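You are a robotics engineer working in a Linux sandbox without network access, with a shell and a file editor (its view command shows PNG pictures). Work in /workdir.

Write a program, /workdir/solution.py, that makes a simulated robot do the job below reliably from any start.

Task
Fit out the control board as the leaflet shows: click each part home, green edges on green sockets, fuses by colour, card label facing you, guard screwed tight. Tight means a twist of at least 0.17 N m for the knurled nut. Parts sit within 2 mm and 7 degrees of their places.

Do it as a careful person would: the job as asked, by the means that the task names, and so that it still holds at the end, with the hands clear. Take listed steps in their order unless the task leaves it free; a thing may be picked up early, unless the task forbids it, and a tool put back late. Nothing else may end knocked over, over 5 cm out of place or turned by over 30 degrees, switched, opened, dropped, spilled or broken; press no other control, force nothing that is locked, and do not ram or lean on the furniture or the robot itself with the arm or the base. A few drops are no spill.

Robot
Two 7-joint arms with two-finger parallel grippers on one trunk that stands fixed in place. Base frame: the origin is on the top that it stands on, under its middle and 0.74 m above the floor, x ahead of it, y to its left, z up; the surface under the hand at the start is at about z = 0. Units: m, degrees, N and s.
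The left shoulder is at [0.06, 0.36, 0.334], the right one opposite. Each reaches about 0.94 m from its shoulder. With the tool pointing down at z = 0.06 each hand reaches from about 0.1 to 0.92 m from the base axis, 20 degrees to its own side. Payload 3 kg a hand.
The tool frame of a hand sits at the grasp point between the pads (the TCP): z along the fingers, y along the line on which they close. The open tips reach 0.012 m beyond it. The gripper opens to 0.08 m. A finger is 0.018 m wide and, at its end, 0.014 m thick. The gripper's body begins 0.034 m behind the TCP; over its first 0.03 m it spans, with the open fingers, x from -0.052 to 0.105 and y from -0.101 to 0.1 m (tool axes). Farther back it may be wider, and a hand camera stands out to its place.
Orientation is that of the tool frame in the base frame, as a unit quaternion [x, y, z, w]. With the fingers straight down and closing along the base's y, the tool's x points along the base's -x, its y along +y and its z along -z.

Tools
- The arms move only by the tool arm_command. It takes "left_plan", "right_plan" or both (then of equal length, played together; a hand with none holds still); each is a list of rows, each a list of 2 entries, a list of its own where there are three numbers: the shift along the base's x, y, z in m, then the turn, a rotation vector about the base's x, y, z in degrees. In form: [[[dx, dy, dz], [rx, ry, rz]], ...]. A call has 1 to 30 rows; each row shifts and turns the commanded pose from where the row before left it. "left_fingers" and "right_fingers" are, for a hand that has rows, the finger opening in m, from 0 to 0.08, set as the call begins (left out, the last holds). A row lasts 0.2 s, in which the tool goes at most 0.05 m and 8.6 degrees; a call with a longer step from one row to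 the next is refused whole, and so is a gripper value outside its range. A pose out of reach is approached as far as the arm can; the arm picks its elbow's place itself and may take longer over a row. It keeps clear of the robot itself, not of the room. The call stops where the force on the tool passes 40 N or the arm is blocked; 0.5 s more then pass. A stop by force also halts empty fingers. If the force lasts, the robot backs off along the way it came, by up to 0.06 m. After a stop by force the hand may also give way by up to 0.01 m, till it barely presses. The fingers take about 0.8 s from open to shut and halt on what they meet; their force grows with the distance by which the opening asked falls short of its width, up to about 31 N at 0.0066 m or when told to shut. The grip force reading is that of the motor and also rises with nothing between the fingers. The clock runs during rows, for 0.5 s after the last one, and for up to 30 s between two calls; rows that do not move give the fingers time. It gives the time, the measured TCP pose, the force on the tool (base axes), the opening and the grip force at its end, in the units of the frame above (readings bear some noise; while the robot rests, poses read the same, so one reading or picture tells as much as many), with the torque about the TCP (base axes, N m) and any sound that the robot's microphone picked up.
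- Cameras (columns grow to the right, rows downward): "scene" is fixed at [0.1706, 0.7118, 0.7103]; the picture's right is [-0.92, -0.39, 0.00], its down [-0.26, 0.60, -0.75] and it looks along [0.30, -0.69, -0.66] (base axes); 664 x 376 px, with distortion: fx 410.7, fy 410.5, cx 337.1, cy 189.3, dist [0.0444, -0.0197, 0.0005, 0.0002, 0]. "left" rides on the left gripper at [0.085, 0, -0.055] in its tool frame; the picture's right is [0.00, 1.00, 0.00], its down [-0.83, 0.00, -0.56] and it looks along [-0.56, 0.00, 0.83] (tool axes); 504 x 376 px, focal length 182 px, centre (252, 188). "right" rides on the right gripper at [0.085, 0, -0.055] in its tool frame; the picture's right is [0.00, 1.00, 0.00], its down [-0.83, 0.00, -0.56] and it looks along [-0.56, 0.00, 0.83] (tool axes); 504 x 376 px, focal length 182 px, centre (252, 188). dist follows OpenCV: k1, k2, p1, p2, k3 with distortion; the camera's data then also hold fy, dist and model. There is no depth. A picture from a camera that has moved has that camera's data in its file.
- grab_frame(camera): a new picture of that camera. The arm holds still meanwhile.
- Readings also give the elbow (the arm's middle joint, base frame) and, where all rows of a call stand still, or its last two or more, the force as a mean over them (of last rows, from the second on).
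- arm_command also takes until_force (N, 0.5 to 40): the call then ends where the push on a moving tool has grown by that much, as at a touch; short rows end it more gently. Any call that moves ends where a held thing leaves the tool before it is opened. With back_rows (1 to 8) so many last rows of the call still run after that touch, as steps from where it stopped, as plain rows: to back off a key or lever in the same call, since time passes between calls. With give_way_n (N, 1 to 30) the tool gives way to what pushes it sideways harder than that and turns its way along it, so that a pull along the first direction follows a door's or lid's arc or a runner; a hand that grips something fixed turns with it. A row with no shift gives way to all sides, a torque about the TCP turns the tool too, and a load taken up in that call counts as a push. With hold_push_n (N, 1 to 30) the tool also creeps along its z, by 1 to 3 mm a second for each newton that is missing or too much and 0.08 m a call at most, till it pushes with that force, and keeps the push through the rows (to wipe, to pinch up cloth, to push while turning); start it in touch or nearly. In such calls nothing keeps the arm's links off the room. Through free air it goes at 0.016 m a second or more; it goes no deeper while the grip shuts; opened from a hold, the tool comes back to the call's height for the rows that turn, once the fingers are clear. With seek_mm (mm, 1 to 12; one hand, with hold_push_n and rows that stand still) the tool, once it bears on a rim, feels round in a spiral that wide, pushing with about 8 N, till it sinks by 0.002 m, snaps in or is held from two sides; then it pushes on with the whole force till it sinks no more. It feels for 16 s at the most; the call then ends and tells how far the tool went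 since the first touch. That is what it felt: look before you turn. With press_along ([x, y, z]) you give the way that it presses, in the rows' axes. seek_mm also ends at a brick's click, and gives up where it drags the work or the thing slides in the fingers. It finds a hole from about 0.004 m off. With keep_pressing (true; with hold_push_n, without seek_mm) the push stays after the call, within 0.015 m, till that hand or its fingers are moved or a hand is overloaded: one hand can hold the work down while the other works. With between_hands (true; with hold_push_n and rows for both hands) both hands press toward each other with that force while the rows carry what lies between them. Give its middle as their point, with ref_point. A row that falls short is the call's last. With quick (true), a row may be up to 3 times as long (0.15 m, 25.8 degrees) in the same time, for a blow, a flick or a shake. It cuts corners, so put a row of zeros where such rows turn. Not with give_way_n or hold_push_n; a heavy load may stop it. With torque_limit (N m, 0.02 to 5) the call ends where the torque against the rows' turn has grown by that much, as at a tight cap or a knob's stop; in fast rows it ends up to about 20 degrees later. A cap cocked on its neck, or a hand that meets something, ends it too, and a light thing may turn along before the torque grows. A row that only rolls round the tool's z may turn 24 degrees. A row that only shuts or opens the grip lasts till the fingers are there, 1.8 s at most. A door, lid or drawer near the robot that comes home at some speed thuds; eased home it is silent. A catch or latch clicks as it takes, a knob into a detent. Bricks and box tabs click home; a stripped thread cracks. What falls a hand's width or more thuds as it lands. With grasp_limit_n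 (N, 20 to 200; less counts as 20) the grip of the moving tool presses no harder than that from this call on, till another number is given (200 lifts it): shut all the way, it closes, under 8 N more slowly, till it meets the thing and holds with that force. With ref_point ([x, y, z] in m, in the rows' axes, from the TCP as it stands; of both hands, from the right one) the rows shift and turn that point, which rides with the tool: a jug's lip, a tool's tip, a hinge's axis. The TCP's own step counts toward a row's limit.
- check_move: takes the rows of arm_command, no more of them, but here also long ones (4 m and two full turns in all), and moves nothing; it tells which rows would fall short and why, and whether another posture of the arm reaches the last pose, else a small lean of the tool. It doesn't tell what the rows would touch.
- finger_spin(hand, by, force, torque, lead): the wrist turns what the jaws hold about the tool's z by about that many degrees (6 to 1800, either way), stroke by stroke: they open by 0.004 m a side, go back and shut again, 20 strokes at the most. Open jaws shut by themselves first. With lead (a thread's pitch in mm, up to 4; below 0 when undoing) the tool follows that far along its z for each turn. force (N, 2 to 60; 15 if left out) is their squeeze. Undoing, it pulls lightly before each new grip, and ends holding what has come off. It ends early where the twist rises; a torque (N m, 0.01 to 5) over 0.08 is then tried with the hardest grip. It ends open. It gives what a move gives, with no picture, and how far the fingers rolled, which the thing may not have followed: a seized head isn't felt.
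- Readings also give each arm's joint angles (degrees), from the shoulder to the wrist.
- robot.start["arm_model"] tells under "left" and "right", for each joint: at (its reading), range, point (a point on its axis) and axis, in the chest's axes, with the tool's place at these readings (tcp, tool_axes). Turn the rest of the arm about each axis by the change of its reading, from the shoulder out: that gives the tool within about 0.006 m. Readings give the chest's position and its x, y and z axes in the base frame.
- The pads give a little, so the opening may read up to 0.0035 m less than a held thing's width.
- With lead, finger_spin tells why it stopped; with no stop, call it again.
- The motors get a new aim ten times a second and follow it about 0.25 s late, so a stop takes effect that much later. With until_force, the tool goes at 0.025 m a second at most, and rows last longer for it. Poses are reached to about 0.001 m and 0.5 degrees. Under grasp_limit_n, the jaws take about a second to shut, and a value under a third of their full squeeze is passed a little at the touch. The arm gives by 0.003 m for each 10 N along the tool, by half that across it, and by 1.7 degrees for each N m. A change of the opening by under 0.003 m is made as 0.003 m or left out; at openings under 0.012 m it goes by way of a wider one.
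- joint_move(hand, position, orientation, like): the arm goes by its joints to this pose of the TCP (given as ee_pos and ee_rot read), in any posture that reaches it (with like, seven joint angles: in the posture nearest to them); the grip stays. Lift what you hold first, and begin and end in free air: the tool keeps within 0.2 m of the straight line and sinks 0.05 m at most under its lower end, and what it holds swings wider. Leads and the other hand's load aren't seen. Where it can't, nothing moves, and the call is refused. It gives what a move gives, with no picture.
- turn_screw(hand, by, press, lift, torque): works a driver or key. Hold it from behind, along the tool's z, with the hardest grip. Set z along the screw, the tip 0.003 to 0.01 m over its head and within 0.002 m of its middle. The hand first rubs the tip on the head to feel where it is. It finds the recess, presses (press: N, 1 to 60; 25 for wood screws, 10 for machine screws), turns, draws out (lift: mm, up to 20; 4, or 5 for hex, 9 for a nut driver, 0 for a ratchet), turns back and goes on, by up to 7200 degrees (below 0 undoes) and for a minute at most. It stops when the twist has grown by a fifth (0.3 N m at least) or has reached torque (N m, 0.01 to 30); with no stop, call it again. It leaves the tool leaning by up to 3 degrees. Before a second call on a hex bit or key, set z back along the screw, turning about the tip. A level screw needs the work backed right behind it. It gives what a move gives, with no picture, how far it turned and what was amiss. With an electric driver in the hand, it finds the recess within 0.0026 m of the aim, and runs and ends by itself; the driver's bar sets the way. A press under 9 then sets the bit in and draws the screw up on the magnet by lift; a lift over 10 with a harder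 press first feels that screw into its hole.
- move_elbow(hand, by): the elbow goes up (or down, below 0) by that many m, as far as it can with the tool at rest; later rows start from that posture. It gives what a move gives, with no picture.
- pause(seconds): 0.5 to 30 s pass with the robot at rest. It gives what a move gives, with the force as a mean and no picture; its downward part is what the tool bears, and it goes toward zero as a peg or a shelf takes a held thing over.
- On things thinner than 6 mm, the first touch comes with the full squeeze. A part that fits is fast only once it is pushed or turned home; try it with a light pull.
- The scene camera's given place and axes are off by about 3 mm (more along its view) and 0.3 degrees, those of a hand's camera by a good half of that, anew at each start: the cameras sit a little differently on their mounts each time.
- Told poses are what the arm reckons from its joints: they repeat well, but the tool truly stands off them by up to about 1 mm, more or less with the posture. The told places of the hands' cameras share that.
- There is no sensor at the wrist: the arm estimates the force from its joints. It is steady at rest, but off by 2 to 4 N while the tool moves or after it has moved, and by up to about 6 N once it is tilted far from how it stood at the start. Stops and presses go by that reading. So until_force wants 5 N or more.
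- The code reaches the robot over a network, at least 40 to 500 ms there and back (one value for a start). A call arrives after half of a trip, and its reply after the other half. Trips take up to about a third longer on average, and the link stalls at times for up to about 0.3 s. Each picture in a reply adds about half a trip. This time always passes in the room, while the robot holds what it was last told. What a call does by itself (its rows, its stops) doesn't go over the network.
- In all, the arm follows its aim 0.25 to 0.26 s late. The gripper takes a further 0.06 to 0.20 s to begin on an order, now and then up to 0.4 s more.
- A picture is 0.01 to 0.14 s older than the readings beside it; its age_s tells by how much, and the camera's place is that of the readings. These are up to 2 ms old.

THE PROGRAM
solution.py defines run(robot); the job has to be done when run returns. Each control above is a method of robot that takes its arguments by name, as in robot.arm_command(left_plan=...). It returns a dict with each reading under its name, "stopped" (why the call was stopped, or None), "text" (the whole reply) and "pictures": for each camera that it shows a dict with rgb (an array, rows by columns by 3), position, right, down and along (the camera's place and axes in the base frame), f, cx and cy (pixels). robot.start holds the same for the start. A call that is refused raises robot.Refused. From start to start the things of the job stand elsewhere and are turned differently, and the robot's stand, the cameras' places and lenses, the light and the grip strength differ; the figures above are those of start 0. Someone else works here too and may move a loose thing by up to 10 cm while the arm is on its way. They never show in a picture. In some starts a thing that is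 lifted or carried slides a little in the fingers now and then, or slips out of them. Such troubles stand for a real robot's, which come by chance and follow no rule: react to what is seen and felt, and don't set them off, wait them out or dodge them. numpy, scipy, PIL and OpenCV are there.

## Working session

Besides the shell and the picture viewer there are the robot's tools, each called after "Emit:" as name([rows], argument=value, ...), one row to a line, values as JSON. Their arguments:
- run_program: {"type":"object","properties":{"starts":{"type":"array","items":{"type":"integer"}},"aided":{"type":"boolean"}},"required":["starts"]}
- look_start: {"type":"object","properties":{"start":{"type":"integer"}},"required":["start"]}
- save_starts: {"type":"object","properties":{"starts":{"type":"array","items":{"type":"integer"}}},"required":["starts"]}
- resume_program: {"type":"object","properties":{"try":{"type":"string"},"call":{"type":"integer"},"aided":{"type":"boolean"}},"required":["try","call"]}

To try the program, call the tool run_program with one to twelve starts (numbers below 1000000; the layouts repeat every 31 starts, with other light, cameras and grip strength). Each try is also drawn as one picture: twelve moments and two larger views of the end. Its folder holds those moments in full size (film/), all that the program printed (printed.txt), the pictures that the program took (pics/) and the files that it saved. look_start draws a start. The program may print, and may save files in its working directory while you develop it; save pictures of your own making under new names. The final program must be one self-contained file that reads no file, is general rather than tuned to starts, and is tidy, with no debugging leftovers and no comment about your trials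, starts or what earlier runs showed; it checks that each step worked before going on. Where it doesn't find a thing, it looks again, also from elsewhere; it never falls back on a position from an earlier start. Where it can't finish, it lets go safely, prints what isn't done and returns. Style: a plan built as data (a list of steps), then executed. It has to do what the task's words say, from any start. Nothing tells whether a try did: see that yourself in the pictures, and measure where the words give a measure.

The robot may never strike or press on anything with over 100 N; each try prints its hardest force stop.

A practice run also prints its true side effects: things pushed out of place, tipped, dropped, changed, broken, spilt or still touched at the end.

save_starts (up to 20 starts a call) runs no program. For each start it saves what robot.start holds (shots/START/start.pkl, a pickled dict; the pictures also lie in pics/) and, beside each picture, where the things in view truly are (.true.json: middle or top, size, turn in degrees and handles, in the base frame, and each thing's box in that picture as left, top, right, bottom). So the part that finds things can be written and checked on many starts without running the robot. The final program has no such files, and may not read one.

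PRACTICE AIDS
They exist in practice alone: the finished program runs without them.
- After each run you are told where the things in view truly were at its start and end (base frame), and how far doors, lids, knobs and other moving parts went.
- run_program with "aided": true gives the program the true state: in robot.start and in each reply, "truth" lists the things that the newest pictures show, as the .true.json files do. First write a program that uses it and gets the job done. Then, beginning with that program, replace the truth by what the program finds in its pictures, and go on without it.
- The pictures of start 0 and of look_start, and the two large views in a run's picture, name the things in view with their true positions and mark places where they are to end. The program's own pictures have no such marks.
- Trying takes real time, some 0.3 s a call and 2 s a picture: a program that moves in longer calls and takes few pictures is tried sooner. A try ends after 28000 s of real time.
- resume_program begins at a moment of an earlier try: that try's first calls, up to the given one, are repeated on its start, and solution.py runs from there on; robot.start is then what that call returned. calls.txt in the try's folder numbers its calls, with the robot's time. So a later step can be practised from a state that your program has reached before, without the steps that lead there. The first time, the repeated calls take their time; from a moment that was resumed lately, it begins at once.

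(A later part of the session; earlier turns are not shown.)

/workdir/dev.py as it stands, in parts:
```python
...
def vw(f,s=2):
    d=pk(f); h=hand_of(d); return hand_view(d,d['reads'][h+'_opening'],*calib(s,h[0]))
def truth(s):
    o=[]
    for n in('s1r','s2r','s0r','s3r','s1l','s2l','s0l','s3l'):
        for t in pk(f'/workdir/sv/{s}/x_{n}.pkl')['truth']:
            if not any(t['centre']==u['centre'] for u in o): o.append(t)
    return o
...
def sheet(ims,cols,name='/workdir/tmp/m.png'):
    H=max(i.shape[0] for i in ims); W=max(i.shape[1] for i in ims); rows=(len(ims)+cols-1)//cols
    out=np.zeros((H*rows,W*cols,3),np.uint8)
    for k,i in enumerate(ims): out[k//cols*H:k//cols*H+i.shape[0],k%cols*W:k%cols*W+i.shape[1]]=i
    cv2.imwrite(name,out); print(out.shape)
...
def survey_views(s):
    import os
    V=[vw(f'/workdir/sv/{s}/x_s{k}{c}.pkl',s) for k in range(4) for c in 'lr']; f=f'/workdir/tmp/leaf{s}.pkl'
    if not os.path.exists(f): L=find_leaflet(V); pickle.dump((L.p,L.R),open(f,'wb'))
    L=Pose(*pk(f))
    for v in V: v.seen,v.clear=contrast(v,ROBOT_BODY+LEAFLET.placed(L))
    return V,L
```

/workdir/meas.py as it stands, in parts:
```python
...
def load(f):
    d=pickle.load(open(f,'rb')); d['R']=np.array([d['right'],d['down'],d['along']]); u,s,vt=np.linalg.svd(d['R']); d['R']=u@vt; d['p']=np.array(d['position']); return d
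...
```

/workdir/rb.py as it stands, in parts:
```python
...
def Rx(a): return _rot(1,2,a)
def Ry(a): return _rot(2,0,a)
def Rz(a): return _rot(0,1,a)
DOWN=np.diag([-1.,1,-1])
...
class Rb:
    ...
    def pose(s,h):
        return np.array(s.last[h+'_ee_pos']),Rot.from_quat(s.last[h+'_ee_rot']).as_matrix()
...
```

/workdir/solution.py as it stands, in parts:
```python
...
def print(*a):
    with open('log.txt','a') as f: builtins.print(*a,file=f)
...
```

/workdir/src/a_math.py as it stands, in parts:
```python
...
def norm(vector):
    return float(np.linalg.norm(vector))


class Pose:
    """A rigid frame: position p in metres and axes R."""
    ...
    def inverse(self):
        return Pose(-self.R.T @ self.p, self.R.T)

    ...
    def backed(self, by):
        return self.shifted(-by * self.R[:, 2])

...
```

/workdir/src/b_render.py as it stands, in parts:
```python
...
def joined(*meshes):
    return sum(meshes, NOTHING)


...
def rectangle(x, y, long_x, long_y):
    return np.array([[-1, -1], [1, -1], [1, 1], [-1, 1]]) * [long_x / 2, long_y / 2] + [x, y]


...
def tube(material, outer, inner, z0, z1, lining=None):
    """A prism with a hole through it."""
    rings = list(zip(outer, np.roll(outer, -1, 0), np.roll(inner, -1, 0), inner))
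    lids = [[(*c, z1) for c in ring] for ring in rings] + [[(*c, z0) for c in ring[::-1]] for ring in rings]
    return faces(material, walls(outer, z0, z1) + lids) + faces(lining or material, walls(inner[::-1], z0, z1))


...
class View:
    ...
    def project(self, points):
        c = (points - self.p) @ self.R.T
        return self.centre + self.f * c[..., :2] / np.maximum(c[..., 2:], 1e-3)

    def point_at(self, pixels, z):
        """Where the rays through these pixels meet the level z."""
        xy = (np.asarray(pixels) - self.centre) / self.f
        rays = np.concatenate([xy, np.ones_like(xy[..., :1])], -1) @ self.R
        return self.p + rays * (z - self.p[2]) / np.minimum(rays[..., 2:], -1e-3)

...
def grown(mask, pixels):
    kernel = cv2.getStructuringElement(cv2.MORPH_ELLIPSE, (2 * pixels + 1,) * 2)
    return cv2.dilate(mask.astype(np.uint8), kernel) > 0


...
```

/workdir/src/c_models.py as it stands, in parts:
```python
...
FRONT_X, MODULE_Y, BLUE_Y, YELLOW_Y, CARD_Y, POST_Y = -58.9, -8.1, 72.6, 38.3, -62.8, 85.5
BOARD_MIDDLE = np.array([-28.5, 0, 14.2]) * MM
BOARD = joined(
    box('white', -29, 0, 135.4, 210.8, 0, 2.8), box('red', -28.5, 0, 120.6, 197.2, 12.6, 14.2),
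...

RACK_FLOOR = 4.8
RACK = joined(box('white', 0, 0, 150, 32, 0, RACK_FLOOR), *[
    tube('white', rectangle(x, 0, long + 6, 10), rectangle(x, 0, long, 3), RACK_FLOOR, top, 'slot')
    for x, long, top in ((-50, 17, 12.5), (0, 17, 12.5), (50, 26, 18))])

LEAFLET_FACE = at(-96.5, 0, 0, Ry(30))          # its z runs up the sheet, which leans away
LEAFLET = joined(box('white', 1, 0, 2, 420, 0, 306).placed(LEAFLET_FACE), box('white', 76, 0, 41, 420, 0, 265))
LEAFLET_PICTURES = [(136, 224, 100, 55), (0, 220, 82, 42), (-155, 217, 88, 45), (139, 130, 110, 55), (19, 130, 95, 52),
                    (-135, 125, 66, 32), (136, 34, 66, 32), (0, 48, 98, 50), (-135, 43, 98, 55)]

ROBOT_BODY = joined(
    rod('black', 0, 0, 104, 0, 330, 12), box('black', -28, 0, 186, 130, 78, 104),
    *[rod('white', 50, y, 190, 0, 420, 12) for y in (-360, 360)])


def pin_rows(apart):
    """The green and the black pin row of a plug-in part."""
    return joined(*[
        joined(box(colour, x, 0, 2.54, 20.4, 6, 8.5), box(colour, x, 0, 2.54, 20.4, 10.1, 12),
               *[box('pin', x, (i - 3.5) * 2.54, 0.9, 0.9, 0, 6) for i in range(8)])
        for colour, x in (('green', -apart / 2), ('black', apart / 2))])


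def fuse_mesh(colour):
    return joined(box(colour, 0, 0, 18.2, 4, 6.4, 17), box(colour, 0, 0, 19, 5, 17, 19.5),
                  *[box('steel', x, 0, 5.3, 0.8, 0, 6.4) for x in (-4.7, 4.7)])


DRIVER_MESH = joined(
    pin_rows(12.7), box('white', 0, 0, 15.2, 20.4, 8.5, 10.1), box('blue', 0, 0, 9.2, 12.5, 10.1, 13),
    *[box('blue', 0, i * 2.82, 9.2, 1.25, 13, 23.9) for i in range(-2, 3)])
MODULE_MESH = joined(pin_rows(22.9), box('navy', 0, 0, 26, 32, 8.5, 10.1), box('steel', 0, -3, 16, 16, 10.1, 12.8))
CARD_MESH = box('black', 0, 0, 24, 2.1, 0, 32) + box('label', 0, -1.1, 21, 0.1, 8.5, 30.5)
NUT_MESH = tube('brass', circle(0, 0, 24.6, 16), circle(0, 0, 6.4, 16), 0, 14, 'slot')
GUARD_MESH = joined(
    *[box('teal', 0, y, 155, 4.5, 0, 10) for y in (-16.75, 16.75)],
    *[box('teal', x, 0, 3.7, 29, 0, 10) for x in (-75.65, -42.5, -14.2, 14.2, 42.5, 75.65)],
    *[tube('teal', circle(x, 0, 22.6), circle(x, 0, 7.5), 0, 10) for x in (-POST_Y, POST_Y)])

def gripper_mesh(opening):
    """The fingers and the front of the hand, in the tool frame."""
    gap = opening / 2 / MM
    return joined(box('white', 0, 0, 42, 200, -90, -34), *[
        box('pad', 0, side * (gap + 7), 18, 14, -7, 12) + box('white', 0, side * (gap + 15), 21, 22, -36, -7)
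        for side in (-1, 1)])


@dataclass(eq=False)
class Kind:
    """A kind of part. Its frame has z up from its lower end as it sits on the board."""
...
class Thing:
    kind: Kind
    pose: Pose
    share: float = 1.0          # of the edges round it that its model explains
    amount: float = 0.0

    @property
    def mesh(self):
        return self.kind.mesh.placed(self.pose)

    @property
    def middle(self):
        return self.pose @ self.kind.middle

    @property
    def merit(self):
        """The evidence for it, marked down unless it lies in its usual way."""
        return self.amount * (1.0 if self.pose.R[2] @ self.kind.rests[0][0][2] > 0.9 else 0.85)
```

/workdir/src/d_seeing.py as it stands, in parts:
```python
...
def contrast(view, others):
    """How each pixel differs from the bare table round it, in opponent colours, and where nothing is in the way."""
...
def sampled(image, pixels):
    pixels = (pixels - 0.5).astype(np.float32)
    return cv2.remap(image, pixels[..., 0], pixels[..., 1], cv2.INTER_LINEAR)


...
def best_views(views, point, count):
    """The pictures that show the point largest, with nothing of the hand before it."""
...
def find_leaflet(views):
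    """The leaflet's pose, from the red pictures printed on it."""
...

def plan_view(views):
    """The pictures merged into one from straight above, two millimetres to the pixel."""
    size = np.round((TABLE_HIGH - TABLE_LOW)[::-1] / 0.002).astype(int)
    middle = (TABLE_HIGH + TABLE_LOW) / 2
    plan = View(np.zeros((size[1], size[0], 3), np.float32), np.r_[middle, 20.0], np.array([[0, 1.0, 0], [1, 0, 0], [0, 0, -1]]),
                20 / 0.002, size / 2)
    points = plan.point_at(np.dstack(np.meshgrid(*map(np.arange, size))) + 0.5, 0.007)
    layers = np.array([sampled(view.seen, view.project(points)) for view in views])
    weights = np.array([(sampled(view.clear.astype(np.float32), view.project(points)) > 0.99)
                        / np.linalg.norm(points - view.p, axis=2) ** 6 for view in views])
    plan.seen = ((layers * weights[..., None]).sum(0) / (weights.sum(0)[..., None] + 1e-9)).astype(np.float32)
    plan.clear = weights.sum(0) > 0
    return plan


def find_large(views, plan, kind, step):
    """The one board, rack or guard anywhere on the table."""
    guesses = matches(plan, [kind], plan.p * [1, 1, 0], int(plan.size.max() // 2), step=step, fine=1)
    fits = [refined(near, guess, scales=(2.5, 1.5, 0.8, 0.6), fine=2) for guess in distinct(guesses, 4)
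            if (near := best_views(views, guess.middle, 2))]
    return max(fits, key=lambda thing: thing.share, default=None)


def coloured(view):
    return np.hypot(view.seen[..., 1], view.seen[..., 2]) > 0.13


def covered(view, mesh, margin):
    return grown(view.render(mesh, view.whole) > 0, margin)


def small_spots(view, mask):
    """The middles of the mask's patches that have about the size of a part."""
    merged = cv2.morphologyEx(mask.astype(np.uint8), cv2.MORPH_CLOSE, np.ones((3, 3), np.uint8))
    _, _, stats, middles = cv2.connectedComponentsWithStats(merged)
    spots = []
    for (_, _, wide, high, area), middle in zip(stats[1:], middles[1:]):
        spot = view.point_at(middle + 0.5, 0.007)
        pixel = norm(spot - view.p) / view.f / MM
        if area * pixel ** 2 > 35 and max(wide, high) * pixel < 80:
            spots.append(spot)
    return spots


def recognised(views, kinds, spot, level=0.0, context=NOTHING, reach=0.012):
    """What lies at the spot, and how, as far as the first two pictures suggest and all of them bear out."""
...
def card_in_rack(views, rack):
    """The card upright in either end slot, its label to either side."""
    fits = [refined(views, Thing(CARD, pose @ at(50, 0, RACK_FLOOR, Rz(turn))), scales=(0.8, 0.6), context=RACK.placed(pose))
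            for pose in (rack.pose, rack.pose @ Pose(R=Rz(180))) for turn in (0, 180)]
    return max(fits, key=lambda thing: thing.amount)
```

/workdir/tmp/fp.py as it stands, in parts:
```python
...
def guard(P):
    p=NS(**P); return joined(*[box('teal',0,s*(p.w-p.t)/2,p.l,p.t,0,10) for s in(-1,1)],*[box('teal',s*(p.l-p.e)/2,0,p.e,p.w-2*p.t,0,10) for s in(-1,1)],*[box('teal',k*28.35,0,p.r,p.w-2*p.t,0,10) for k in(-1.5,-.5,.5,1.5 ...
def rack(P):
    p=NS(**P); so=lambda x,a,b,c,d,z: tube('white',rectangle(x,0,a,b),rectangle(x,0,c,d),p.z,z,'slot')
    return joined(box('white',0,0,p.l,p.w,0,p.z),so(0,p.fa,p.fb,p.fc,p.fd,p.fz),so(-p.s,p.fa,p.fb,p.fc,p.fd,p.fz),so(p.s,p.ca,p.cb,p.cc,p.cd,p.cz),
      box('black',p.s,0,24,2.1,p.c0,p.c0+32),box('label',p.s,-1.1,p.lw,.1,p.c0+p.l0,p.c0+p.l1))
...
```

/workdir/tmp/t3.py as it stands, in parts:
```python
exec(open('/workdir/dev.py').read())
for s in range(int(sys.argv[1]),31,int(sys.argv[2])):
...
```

View /workdir/tmp/m.png

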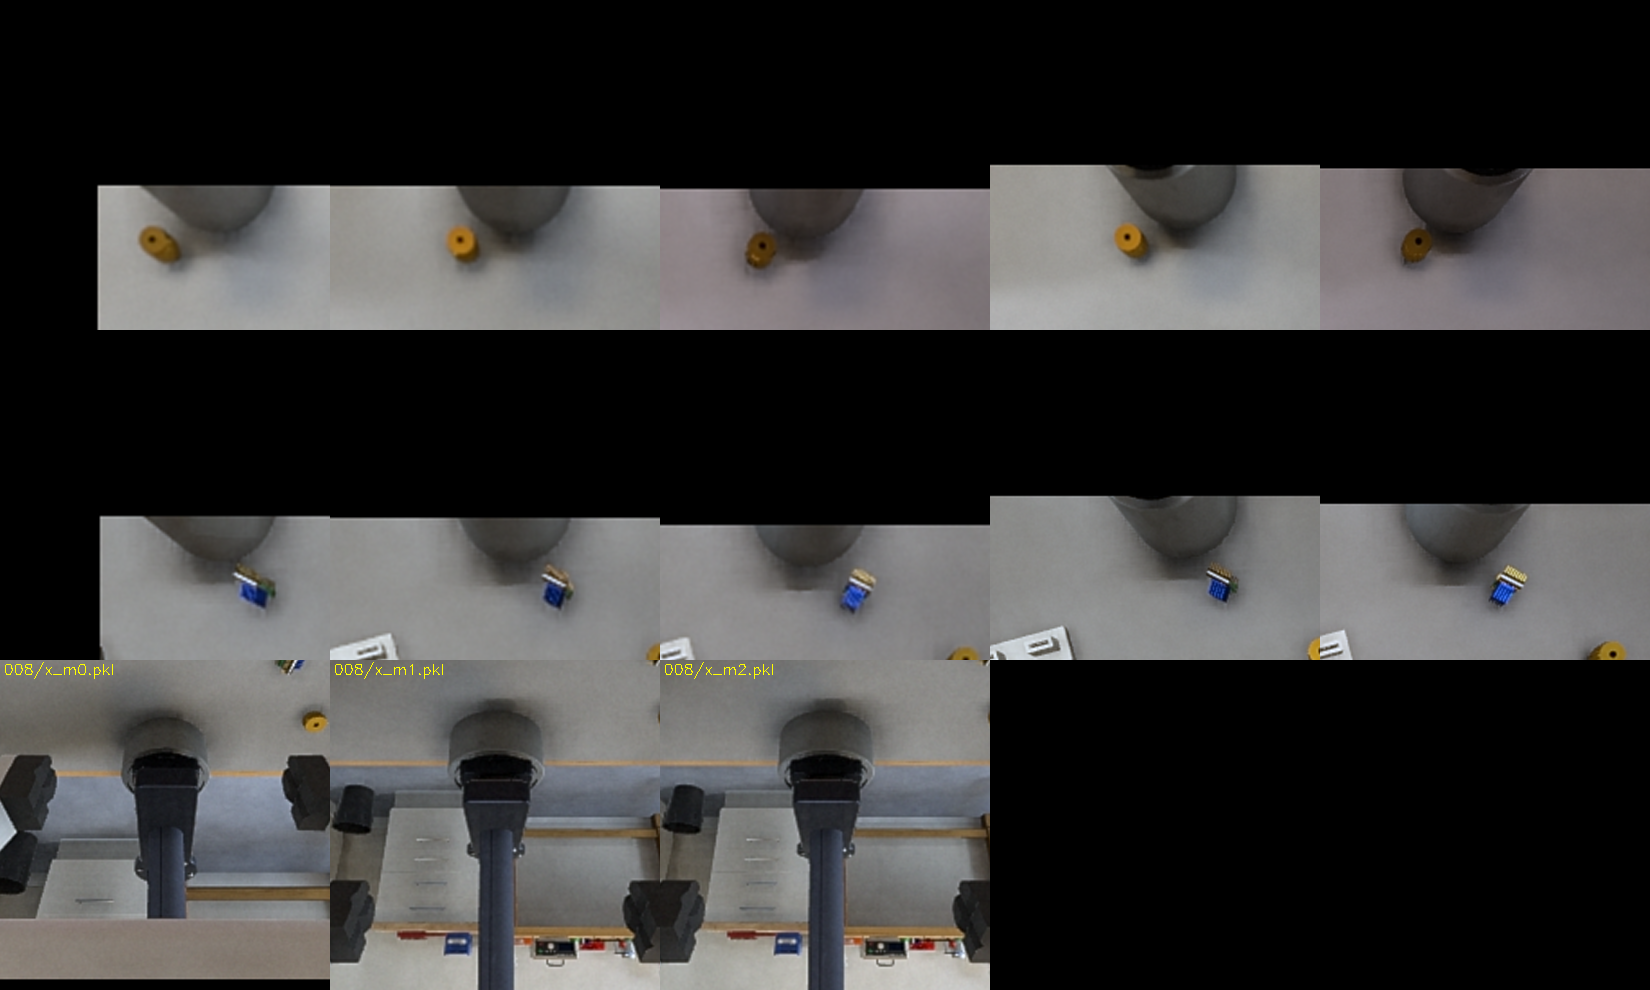

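```bash
cd /workdir && ls runs/012_start2/pics | grep -c png; grep -c grab_frame runs/012_start2/calls.txt; grep -c arm_command runs/012_start2/calls.txt; head -5 runs/012_start2/calls.txt; cat runs/016_start2/log.txt | sed -E 's/ \[-?[0-9.]+(, -?[0-9.]+){6}\]//' | cut -c1-260 | tail -22; grep -rh "check_move" runs/*/solution.py | sort -u | head -5; python - <<'E'
import pickle; d=pickle.load(open('/workdir/sv/3/x_s1l.pkl','rb')); print(d['reads']['text'][:1500])
E
```

```text
41
38
89
1 2.6 s joint_move
2 7.1 s joint_move
3 8.6 s arm_command
4 11.5 s arm_command
5 12.5 s arm_command
FAST
turn 0 yaw 11.8 [ 0.3423 -0.0948  0.0701] [0.5, -0.9, 0.4] -0.03 0.0244 -108.9  None 363.2
turn -144 yaw -132.2 [ 0.3429 -0.0949  0.0703] [2.5, -2.4, 0.2] 0.13 0.0244 10.7  None 365.1
turn 0 yaw -132.4 [ 0.3428 -0.0949  0.0703] [0.1, -1.2, 0.2] -0.04 0.0364 10.8  None 366.1
[([0.343, -0.095, 0.063], 94.0, 0)]
turn 144 yaw 12.0 [ 0.3427 -0.0948  0.0687] [1.1, -1.7, 1.3] 0.02 0.0364 -107.2  None 368.7
LOW
turn 0 yaw 11.9 [ 0.3427 -0.0946  0.0688] [1.3, -1.1, 1.1] 0.15 0.0244 -107.0  None 369.9
turn -144 yaw -132.1 [ 0.3427 -0.0952  0.0685] [-0.8, -1.1, 0.0] -0.09 0.0244 10.5  None 371.8
turn 0 yaw -132.1 [ 0.3426 -0.0941  0.0682] [-0.4, -1.9, 0.0] -0.03 0.0364 10.6  None 372.8
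[([0.343, -0.095, 0.063], 87.0, 0)]
turn 144 yaw 12.1 [ 0.3425 -0.0944  0.0738] [0.9, -2.2, 0.4] -0.08 0.0364 -110.9  None 375.4
HIGH
turn 0 yaw 12.0 [ 0.3424 -0.0946  0.0738] [1.0, -2.5, 0.8] -0.03 0.024 -110.8  None 376.4
turn -144 yaw -132.2 [ 0.3429 -0.0949  0.0735] [1.1, -0.6, -0.5] 0.02 0.0244 10.6  None 378.3
turn 0 yaw -132.4 [ 0.3429 -0.0948  0.0735] [0.7, -0.6, -0.7] -0.03 0.0364 10.7  None 379.3
[([0.343, -0.095, 0.063], 87.0, 0)]
turn 144 yaw 12.0 [ 0.3425 -0.0948  0.0703] [1.4, -1.0, 0.3] 0.04 0.0364 -109.0  None 381.9
spin right [ 0.344  -0.0945  0.0702] err [0. 0. 0.] 0.0  t 391.9 F [-0.4, -1.7, 1.0] op 0.0372 0.1 ['fingers rolled: 200.0', 'strokes: 2']
None [([0.343, -0.095, 0.063], 86.0, 0)]
spin right [ 0.3457 -0.0944  0.0703] err [0. 0. 0.] 0.0  t 411.3 F [-0.3, -3.1, 1.2] op 0.0384 0.0 ['fingers rolled: 200.0', 'strokes: 2']
None [([0.343, -0.095, 0.063], 86.0, 0)]
        t=time.time(); r=robot.check_move(**{h+'_plan':[[list(d/10),list(rv/10)]]*10}); print('CHK',p,time.time()-t,{k:v for k,v in r.items() if k!='text'},r['text'])
clock: 6.1
left_ee_pos: [0.4397, 0.1498, 0.2869]
left_ee_rot: [0.0, 0.956, 0.0, -0.295]
left_contact_force: [0.7, 0.1, 0.5]
left_wrist_torque: [0.09, 0.04, 0.14]
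left_opening: 0.08
left_grip_force: 0.0
left_joint angles: [18.9, 2.8, 4.2, 120.4, 12.6, 89.0, 19.2]
left_elbow: [0.15, 0.3231, 0.6461]
right_ee_pos: [0.4389, -0.1491, 0.2874]
right_ee_rot: [-0.001, 0.956, -0.001, -0.293]
right_contact_force: [-1.4, 0.3, -0.7]
right_wrist_torque: [-0.1, 0.04, -0.04]
right_opening: 0.08
right_grip_force: 0.1
right_joint angles: [7.4, 2.8, 16.0, 120.4, 12.0, 88.8, 19.7]
right_elbow: [0.1511, -0.3251, 0.6459]
left joints allow a turn about the tool's z of: [220.0, -100.0]
right joints allow a turn about the tool's z of: [90.0, -220.0]
chest position: [0.0, 0.0, 0.3339]
chest axes: [[1.0, 0.0, 0.0], [0.0, 1.0, 0.0], [0.0, 0.0, 1.0]]
```

```bash
cd /workdir && mv src/c_models.py src/d_models.py && mv src/d_seeing.py src/e_seeing.py && cat > src/c_space.py <<'E'


# ---------------------------------------------------------------- clearances

@dataclass
class Block:
    """A box, swollen round its z by radius: one without length and breadth is a cylinder."""
    pose: Pose
    half: np.ndarray
    radius: float = 0.0


def block(x, y, long_x, long_y, z0, z1, radius=0):
    return Block(at(x, y, (z0 + z1) / 2), np.array([long_x, long_y, z1 - z0]) * MM / 2, radius * MM)


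def placed(blocks, pose):
    return [Block(pose @ b.pose, b.half, b.radius) for b in blocks]


def balls_in(blocks):
    """Balls (x, y, z, radius) that fill the blocks."""
    balls = []
    for b in blocks:
        radius = np.clip(b.half.min() / 2, min(b.half.min(), 2.5 * MM), 16 * MM)
        lines = [np.linspace(-h, h, 1 + int(np.ceil(2 * h / max(1.5 * radius, 5 * MM)))) for h in b.half - radius]
        balls += [[*(b.pose @ np.array(point)), radius] for point in itertools.product(*lines)]
    return np.array(balls)


def carried(balls, poses):
    """The balls as they stand at each of the poses."""
    return np.array([np.c_[pose @ balls[:, :3], balls[:, 3]] for pose in poses])


def clearances(sets, blocks, far=0.03):
    """For each set of balls, its least distance from the blocks, up to far."""
    gaps = np.full(len(sets), far)
    low, high = (sets[..., :3] - sets[..., 3:]).min(1) - far, (sets[..., :3] + sets[..., 3:]).max(1) + far
    for b in blocks:
        reach = abs(b.pose.R) @ b.half + b.radius
        near = ((b.pose.p + reach > low) & (b.pose.p - reach < high)).all(1)
        if near.any():
            beyond = np.maximum(abs((sets[near, :, :3] - b.pose.p) @ b.pose.R) - b.half, 0)
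            aside = np.maximum(np.hypot(beyond[..., 0], beyond[..., 1]) - b.radius, 0)
            gaps[near] = np.minimum(gaps[near], (np.hypot(aside, beyond[..., 2]) - sets[near, :, 3]).min(1))
    return gaps
E
python - <<'E'
s=open('/workdir/src/d_models.py').read()
a=s.index("RACK_FLOOR = "); 
head=s[:a].replace("BOARD = joined(","BOARD_MESH = joined(").replace("BOARD_MIDDLE = np.array([-28.5, 0, 14.2]) * MM\n","")
head=head.rstrip()+'''
BOARD_BLOCKS = [
    block(-29, 0, 136, 256, 0, 3), block(-28.5, 0, 121, 198, 0, 16), block(0, 0, 24, 132, 0, 22.2),
    block(23.9, 0, 8, 122, 0, 19.4), block(FRONT_X, MODULE_Y, 24, 29, 0, 22.2), block(FRONT_X, 55.5, 10, 59, 0, 23),
    block(FRONT_X, CARD_Y, 8.2, 30.5, 0, 27.6), *[block(0, y, 0, 0, 0, 62, 5) for y in (-POST_Y, POST_Y)]]

'''
open('/workdir/src/d_models.py','w').write(head+'''RACK_FLOOR = 4.8
RACK_SLOTS = [(-50, 17, 12.5), (0, 17, 12.5), (50, 26, 18)]          # x, length, top
RACK_MESH = joined(box('white', 0, 0, 150, 32, 0, RACK_FLOOR), *[
    tube('white', rectangle(x, 0, long + 6, 10), rectangle(x, 0, long, 3), RACK_FLOOR, top, 'slot')
    for x, long, top in RACK_SLOTS])
RACK_BLOCKS = [block(0, 0, 150, 32, 0, RACK_FLOOR)] + [block(x, 0, long + 6, 10, 0, top) for x, long, top in RACK_SLOTS]

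LEAFLET_FACE = at(-96.5, 0, 0, Ry(30))          # its z runs up the sheet, which leans away
LEAFLET_MESH = box('white', 1, 0, 2, 420, 0, 306).placed(LEAFLET_FACE) + box('white', 76, 0, 41, 420, 0, 265)
LEAFLET_BLOCKS = placed([block(22, 0, 56, 440, 0, 312)], LEAFLET_FACE) + [block(76, 0, 60, 440, 0, 270)]
LEAFLET_PICTURES = [(136, 224, 100, 55), (0, 220, 82, 42), (-155, 217, 88, 45), (139, 130, 110, 55), (19, 130, 95, 52),
                    (-135, 125, 66, 32), (136, 34, 66, 32), (0, 48, 98, 50), (-135, 43, 98, 55)]

STAND_MESH = joined(
    rod('black', 0, 0, 98, 0, 70, 12), box('black', -28, 0, 186, 48, 70, 104), rod('black', 0, 0, 50, 104, 500),
    *[rod('white', 50, y, 170, 0, 420, 12) + box('white', -20, y, 150, 190, 0, 20) for y in (-360, 360)])
MAST_BLOCKS = [block(0, 0, 0, 0, 0, 70, 52), block(-28, 0, 190, 52, 70, 106), block(0, 0, 0, 0, 0, 1000, 28)]
BASE_BLOCKS = [b for y in (-360, 360) for b in (block(20, y, 80, 0, 0, 140, 72), block(-20, y, 150, 190, 0, 20),
                                                block(60, y, 0, 0, 140, 400, 70))]


'''+s[s.index("def pin_rows"):s.index("def gripper_mesh")]+'''def pads_mesh(opening):
    gap = opening / 2 / MM
    return joined(*[box('pad', 0, side * (gap + 5.5), 18, 11, -7, 10.8) for side in (-1, 1)])


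def hand_mesh(opening):
    """As much of the hand as its own camera sees, in the tool frame."""
    gap = opening / 2 / MM
    return joined(box('white', 0, 0, 42, 200, -90, -34), *[
        box('pad', 0, side * (gap + 7), 18, 14, -7, 12) + box('white', 0, side * (gap + 15), 21, 22, -36, -7)
        for side in (-1, 1)])


def hand_blocks(opening):
    """The fingers, body, camera, camera mount and flange, in the tool frame."""
    gap = opening / 2 / MM
    fingers = [block(0, side * (gap + out), 18, thick, z0, z1) for side in (-1, 1)
               for out, thick, z0, z1 in ((7, 14, -7, 12), (12, 16, -20, -7), (17, 20, -36, -20))]
    return fingers + [block(0, 0, 64, 206, -106, -33), block(74, 0, 84, 50, -90, -37), block(-40, 0, 28, 44, -90, -40),
                      block(0, 0, 96, 96, -160, -104)]


@dataclass(eq=False)
class Grasp:
    """The tool's pose in a part's frame, and the part's width between the jaws."""
    pose: Pose
    width: float
    cost: float = 0.0


def grasp(tcp, along, camera, width, cost=0.0):
    """A grasp with the fingers pointing along one axis and the camera standing out toward another."""
    return Grasp(at(*tcp, np.array([camera, np.cross(along, camera), along]).T), width * MM, cost)


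def grasps_from_above(z, width, yaws=(0, 180), tilts=(0,), pivot=0):
    """Grasps with the TCP at the height z, closing along the part's y, leaning about a point that far below it."""
    return [Grasp(at(0, 0, z - pivot, Rz(yaw) @ Ry(tilt) @ DOWN).backed(pivot * MM), width * MM, abs(tilt))
            for yaw in yaws for tilt in tilts]


def grasps_from_beside(axis, reach, z, width):
    """Grasps of a part's lower end from either side, which leave its top to the other hand."""
    return [grasp(side * axis * reach + z * Z, -side * axis, -Z, width) for side in (1, -1)]


def grasps_from_below(axis, z, width):
    return [grasp(z * Z, Z, side * np.cross(axis, Z), width, 20) for side in (1, -1)]


@dataclass(eq=False)
class Kind:
    """A kind of thing. A part's frame has z up from its lower end as it sits on the board."""
    name: str
    mesh: Mesh
    rests: list                                     # (way it can lie, degrees after which it looks the same again)
    fitting: list = field(default_factory=list)     # grasps in which it can be put in its place
    passing: list = field(default_factory=list)     # grasps from which the other hand can take it in one of those
    yaws: tuple = (0,)                              # the turns with which it fits its place
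    blocks: list = None

    def __post_init__(self):
        self.corners = np.unique(self.mesh.quads.reshape(-1, 3), axis=0)
        self.middle = (self.corners.min(0) + self.corners.max(0)) / 2
        self.blocks = self.blocks or [Block(Pose(self.middle), np.ptp(self.corners, axis=0) / 2)]

    def lying(self, R, spot, level=0.0):
        """Its pose when it rests at that level, turned by R, with its middle over the spot."""
        x, y = np.asarray(spot[:2]) - (R @ self.middle)[:2]
        return Pose((x, y, level - (self.corners @ R[2]).min()), R)


UPRIGHT = np.eye(3)
X, Y, Z = np.eye(3)
ROUND = tuple(range(0, 360, 15))

DRIVER = Kind(
    'stepper driver', DRIVER_MESH,
    [(R, 360) for R in (Ry(105) @ Rz(180), Ry(105), UPRIGHT, Rx(180), Rx(105), Rx(-105))],
    grasps_from_above(26.5, 12.5),
    grasps_from_beside(X, 7.2, 3.4, 20.4) + grasps_from_beside(Y, 6, 3.4, 15.2) + grasps_from_below(Y, 0.4, 20.4))
BLUE_FUSE, YELLOW_FUSE = (Kind(
    colour + ' fuse', fuse_mesh(colour), [(Rx(87), 360), (UPRIGHT, 180), (Ry(88), 360)],
    grasps_from_above(25, 4.6), grasps_from_beside(Y, 10.2, 2.5, 17.5) + grasps_from_beside(X, 7, 2.0, 4.6), (0, 180))
    for colour in ('blue', 'yellow'))
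MODULE = Kind(
    'wireless module', MODULE_MESH, [(R, 360) for R in (UPRIGHT, Rx(180), Ry(88), Ry(-88))],
    grasps_from_above(17.7, 31.6), grasps_from_below(X, 0, 25.6))
CARD = Kind(
    'memory card', CARD_MESH, [(Rx(90), 180), (Rx(-90), 360)],
    grasps_from_above(31.2, 2.1, tilts=(0, -15, 15, -30), pivot=4), grasps_from_beside(Y, 11.5, 7, 24))
GUARD = Kind('guard', GUARD_MESH, [(UPRIGHT, 180)], grasps_from_above(14.5, 37.6), yaws=(0, 180))
NUT = Kind('knurled nut', NUT_MESH, [(UPRIGHT, 1), (Ry(90), 180)], grasps_from_above(14.5, 24.6, ROUND), yaws=ROUND,
           blocks=[block(0, 0, 0, 0, 0, 14, 12.4)])
SMALL_KINDS = [DRIVER, BLUE_FUSE, YELLOW_FUSE, MODULE, NUT]
BOARD = Kind('board', BOARD_MESH, [(UPRIGHT, 360)], blocks=BOARD_BLOCKS)
RACK = Kind('rack', RACK_MESH, [(UPRIGHT, 180)], blocks=RACK_BLOCKS)
LEAFLET = Kind('leaflet', LEAFLET_MESH, [(UPRIGHT, 360)], blocks=LEAFLET_BLOCKS)


'''+s[s.index("@dataclass(eq=False)\nclass Thing"):].replace('''    @property
    def middle(self):''','''    @property
    def blocks(self):
        return placed(self.kind.blocks, self.pose)

    @property
    def middle(self):'''))
s=open('/workdir/src/e_seeing.py').read()
s=s.replace("gripper_mesh(","hand_mesh(").replace("context=RACK.placed(pose)","context=RACK_MESH.placed(pose)")
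open('/workdir/src/e_seeing.py','w').write(s)
s=open('/workdir/dev.py').read()
s=s.replace("ROBOT_BODY+LEAFLET.placed(L)","STAND_MESH+LEAFLET_MESH.placed(L)")
open('/workdir/dev.py','w').write(s)
E
cat > tmp/p.py <<'E'
exec(open('/workdir/dev.py').read())
ims=[]
M=STAND_MESH
for f,s in (('sv/4/x_s2l.pkl',4),('sv/4/x_s3l.pkl',4),('sv/4/x_s2r.pkl',4),('runs/009_start2/x_b0.pkl',2),('runs/008_start2/x_m1.pkl',2),('runs/008_start2/x_m0.pkl',2)):
    v=vw(f,s); a,o,b=side(v,M,1,win=v.whole); ims.append(cv2.resize(o,None,fx=1.25,fy=1.25))
sheet(ims,3); print(len(balls_in(hand_blocks(.03))))
E
OMP_NUM_THREADS=1 python tmp/p.py
```

```text
(940, 1890, 3)
483
```

View /workdir/tmp/m.png

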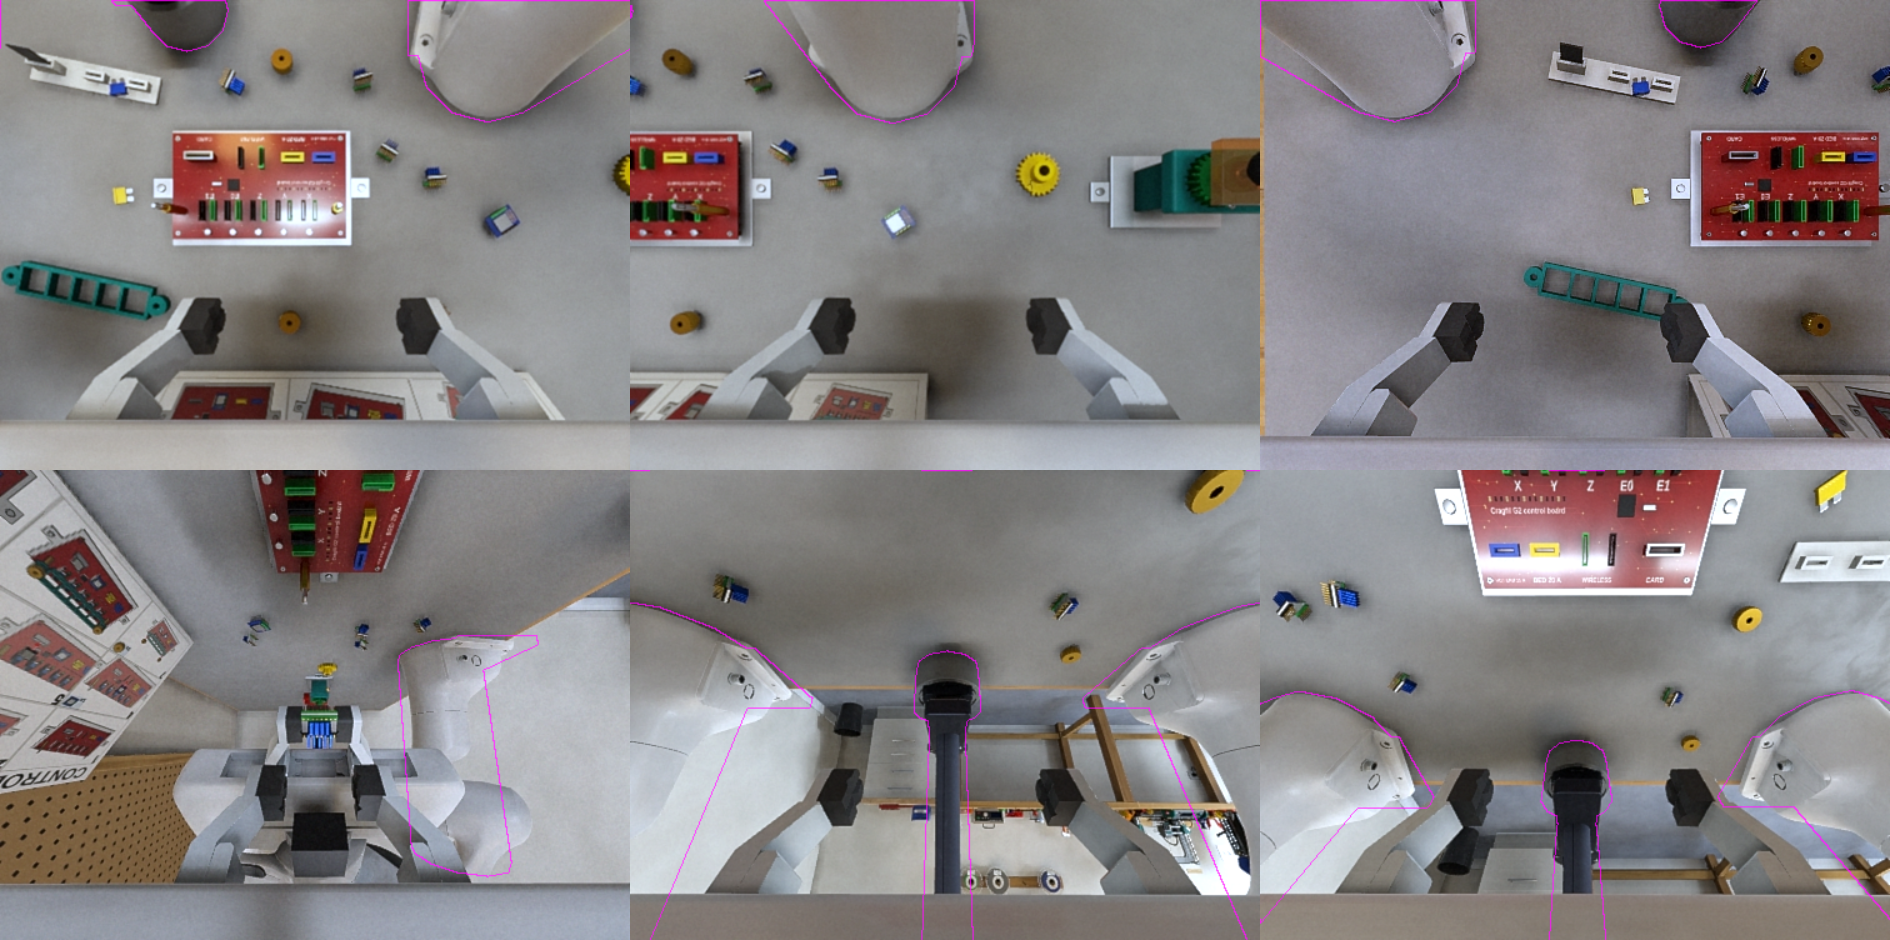

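```bash
cd /workdir && cat > src/f_table.py <<'E'


# ---------------------------------------------------------------- what is on the table

TABLE_TOP = [block(400, 0, 2000, 4000, -100, 0)]
UNSEEN = [block(400, -1120, 1600, 1000, 0, 280), block(400, 1200, 1600, 1000, 0, 280)]
BEFORE_LOOKING = [block(750, 0, 400, 1400, 0, 265), block(400, 0, 2000, 4000, 0, 120)]
BELIEVED = 0.35                 # the share of the edges that a model must explain


def clutter_blocks(views, plan, unexplained, tile=20):
    """Blocks round the other things on the table, as high as the pictures allow them to be."""
    points = plan.point_at(pixel_grid(plan), 0)
    opinions = [((grown(coloured(view) | (view.seen[..., 0] < -0.55), 1) * 2 - 1) * view.clear).astype(np.float32)
                for view in views]
    heights = np.zeros(unexplained.shape)
    for z in np.arange(0.01, 0.16, 0.015):
        votes = np.array([sampled(opinion, view.project(points + z * Z)) for view, opinion in zip(views, opinions)])
        heights[unexplained & (votes.min(0) > -0.5) & ((votes > 0.5).sum(0) > 1)] = z
    blocks = []
    for row, column in itertools.product(*[range(0, size, tile) for size in heights.shape]):
        part = np.s_[row:row + tile, column:column + tile]
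        solid = points[part][heights[part] > 0] / MM
        if len(solid) > 8:
            middle, span = (solid.min(0) + solid.max(0)) / 2, np.ptp(solid, axis=0) + 4
            blocks.append(block(*middle[:2], *span[:2], 0, heights[part].max() / MM + 12))
    return blocks


class Table:
    """What is known of the things on the table."""

    def __init__(self):
        self.leaflet = self.board = self.rack = None
        self.loose, self.seated, self.clutter = [], [], BEFORE_LOOKING

    def things(self, without=None):
        known = (self.leaflet, self.board, self.rack, *self.seated, *self.loose)
        return [thing for thing in known if thing and thing is not without]

    def blocks(self, without=None):
        near = [b for thing in self.things(without) for b in thing.blocks]
        return MAST_BLOCKS + BASE_BLOCKS + UNSEEN + self.clutter + near

    def prepare(self, view):
        """Gives the view its contrast against the bare table."""
        view.seen, view.clear = contrast(view, STAND_MESH + self.leaflet.mesh)
        return view

    def support(self, spot):
        """The level on which a part at the spot lies, and the mesh that bears it."""
        if self.rack and (abs(self.rack.pose.inverse() @ spot)[:2] < (0.08, 0.022)).all():
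            return RACK_FLOOR * MM, self.rack.mesh
        return 0.0, NOTHING

    def survey(self, views, wanted):
        """Finds the board, the leaflet, the rack and the wanted parts, and takes all else for clutter."""
        self.leaflet = Thing(LEAFLET, find_leaflet(views))
        plan = plan_view([self.prepare(view) for view in views])
        odd = coloured(plan) & plan.clear
        self.board = self.board or believed(find_large(views, plan, BOARD, 8))
        self.loose = []
        if not self.board:
            return
        plan.clear &= ~covered(plan, self.board.mesh, 3)
        if GUARD in wanted and (guard := believed(find_large(views, plan, GUARD, 6))):
            self.loose.append(guard)
            plan.clear &= ~covered(plan, guard.mesh, 2)
        wide = cv2.morphologyEx((odd & plan.clear).astype(np.uint8), cv2.MORPH_OPEN, np.ones((22, 3), np.uint8))
        plan.clear &= ~grown(wide, 10)
        self.rack = believed(find_large(views, plan, RACK, 6))
        if CARD in wanted and (card := self.find_card(views, plan)):
            self.loose.append(card)
        kinds = [kind for kind in SMALL_KINDS if kind in wanted]
        found = self.recognise(views, kinds, small_spots(plan, odd & plan.clear)) if kinds else []
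        for kind in kinds:
            self.loose += [thing for thing in found if thing.kind is kind][:wanted.count(kind)]
        known = covered(plan, joined(*[thing.mesh for thing in self.things() if thing.kind is not LEAFLET]), 8)
        wall = placed([block(640, 0, 1000, 4000, 0, 1000)], Pose(self.leaflet.pose.p))
        self.clutter = clutter_blocks(views, plan, grown(odd & ~known, 4) & ~known) + wall

    def recognise(self, views, kinds, spots):
        """The parts at the spots, the surest first."""
        found = [believed(recognised(near, kinds, spot, *self.support(spot))) for spot in spots
                 if (near := best_views(views, spot, 3))]
        kept = []
        for thing in sorted(filter(None, found), key=lambda thing: -thing.share):
            if all(norm(thing.middle - other.middle) > 0.01 for other in kept):
                kept.append(thing)
        return kept

    def find_card(self, views, plan):
        """The card, standing in the rack or else lying on the table."""
        if self.rack and (card := believed(card_in_rack(best_views(views, self.rack.middle, 4), self.rack))):
            return card
        striking = (abs(plan.seen[..., 0]) > 0.45) & plan.clear & ~grown(coloured(plan), 4)
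        striking &= ~covered(plan, self.rack.mesh if self.rack else NOTHING, 4)
        return next(iter(self.recognise(views, [CARD], small_spots(plan, striking))), None)

    def free_spots(self, thing):
        """Places on the bare table with room for the thing and the fingers round it, the handiest first."""
        spots = np.array(list(itertools.product(np.arange(0.16, 0.50, 0.03), np.arange(-0.42, 0.43, 0.03), [0.0])))
        room = np.c_[spots, np.full(len(spots), 0.045)][:, None]
        spots = spots[clearances(room, self.blocks(thing)) > 0]
        return sorted(spots, key=lambda spot: norm(spot - (0.34, 0, 0)) + 0.3 * norm(spot - thing.middle))


def believed(thing):
    return thing if thing and thing.share > BELIEVED else None
E
python - <<'E'
s=open('/workdir/src/e_seeing.py').read()
s=s.replace("points = plan.point_at(np.dstack(np.meshgrid(*map(np.arange, size))) + 0.5, 0.007)","points = plan.point_at(pixel_grid(plan), 0.007)")
s=s.replace('''def plan_view(views):''','''def pixel_grid(view):
    return np.dstack(np.meshgrid(*map(np.arange, view.size))) + 0.5


def plan_view(views):''')
s=s.replace("max(wide, high) * pixel < 80","max(wide, high) * pixel < 62")
open('/workdir/src/e_seeing.py','w').write(s)
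E
cat > tmp/t4.py <<'E'
exec(open('/workdir/dev.py').read())
W=[DRIVER]*5+[BLUE_FUSE,YELLOW_FUSE,MODULE,CARD,GUARD,NUT,NUT]
for s in range(int(sys.argv[1]),31,int(sys.argv[2])):
    t0=time.time(); V=[vw(f'sv/{s}/x_s{k}{c}.pkl',s) for k in range(4) for c in 'lr']; T=truth(s)
    tb=Table(); tb.survey(V,W); o=f'{s} n{len(tb.loose)} clutter {len(tb.clutter)} board {tb.board.share:.2f} rack {tb.rack.share:.2f}'
    for th in tb.loose:
        t=min([t for t in T if t['name']!='slot rack'],key=lambda t:norm((t['centre']-th.middle)[:2])); e=norm((t['centre']-th.middle))*1e3
        if th.kind in(CARD,GUARD): o+=f' {th.kind.name[-5:]} {th.share:.2f}'
        if e>3.5 or th.kind.name.split()[-1] not in t['name'] or th.merit!=th.amount and th.kind is not CARD or th.share<.5: o+=f" [{th.kind.name} {t['name']} {t['centre']} e{e:.0f} tilt {np.degrees(np.arccos(th.pose.R[2,2])):.0f}/{t['tilt']} {th.share:.2f}]"
    pickle.dump(dict(things=[(t.kind.name,t.pose.p,t.pose.R) for t in tb.things()],clutter=[(b.pose.p,b.pose.R,b.half,b.radius) for b in tb.clutter]),open(f'tmp/tb{s}.pkl','wb'))
    g=clearances(np.array([[[*t.middle,0]] for t in tb.loose]),tb.clutter,.2).min()
    print(o,'gap %.3f t %.0f'%(g,time.time()-t0),flush=True)
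E
export OMP_NUM_THREADS=1; (nohup python tmp/t4.py 0 2 > tmp/o0 2>&1 &  nohup python tmp/t4.py 1 2 > tmp/o1 2>&1 &) ; sleep 75; cat tmp/o0 tmp/o1
```

```text
0 n12 clutter 57 board 0.51 rack 0.40 guard 0.81  card 0.71 gap 0.134 t 45
Traceback (most recent call last):
  File "/workdir/tmp/t4.py", line 5, in <module>
    tb=Table(); tb.survey(V,W); o=f'{s} n{len(tb.loose)} clutter {len(tb.clutter)} board {tb.board.share:.2f} rack {tb.rack.share:.2f}'
                                                                                                                    ^^^^^^^^^^^^^
AttributeError: 'NoneType' object has no attribute 'share'
```

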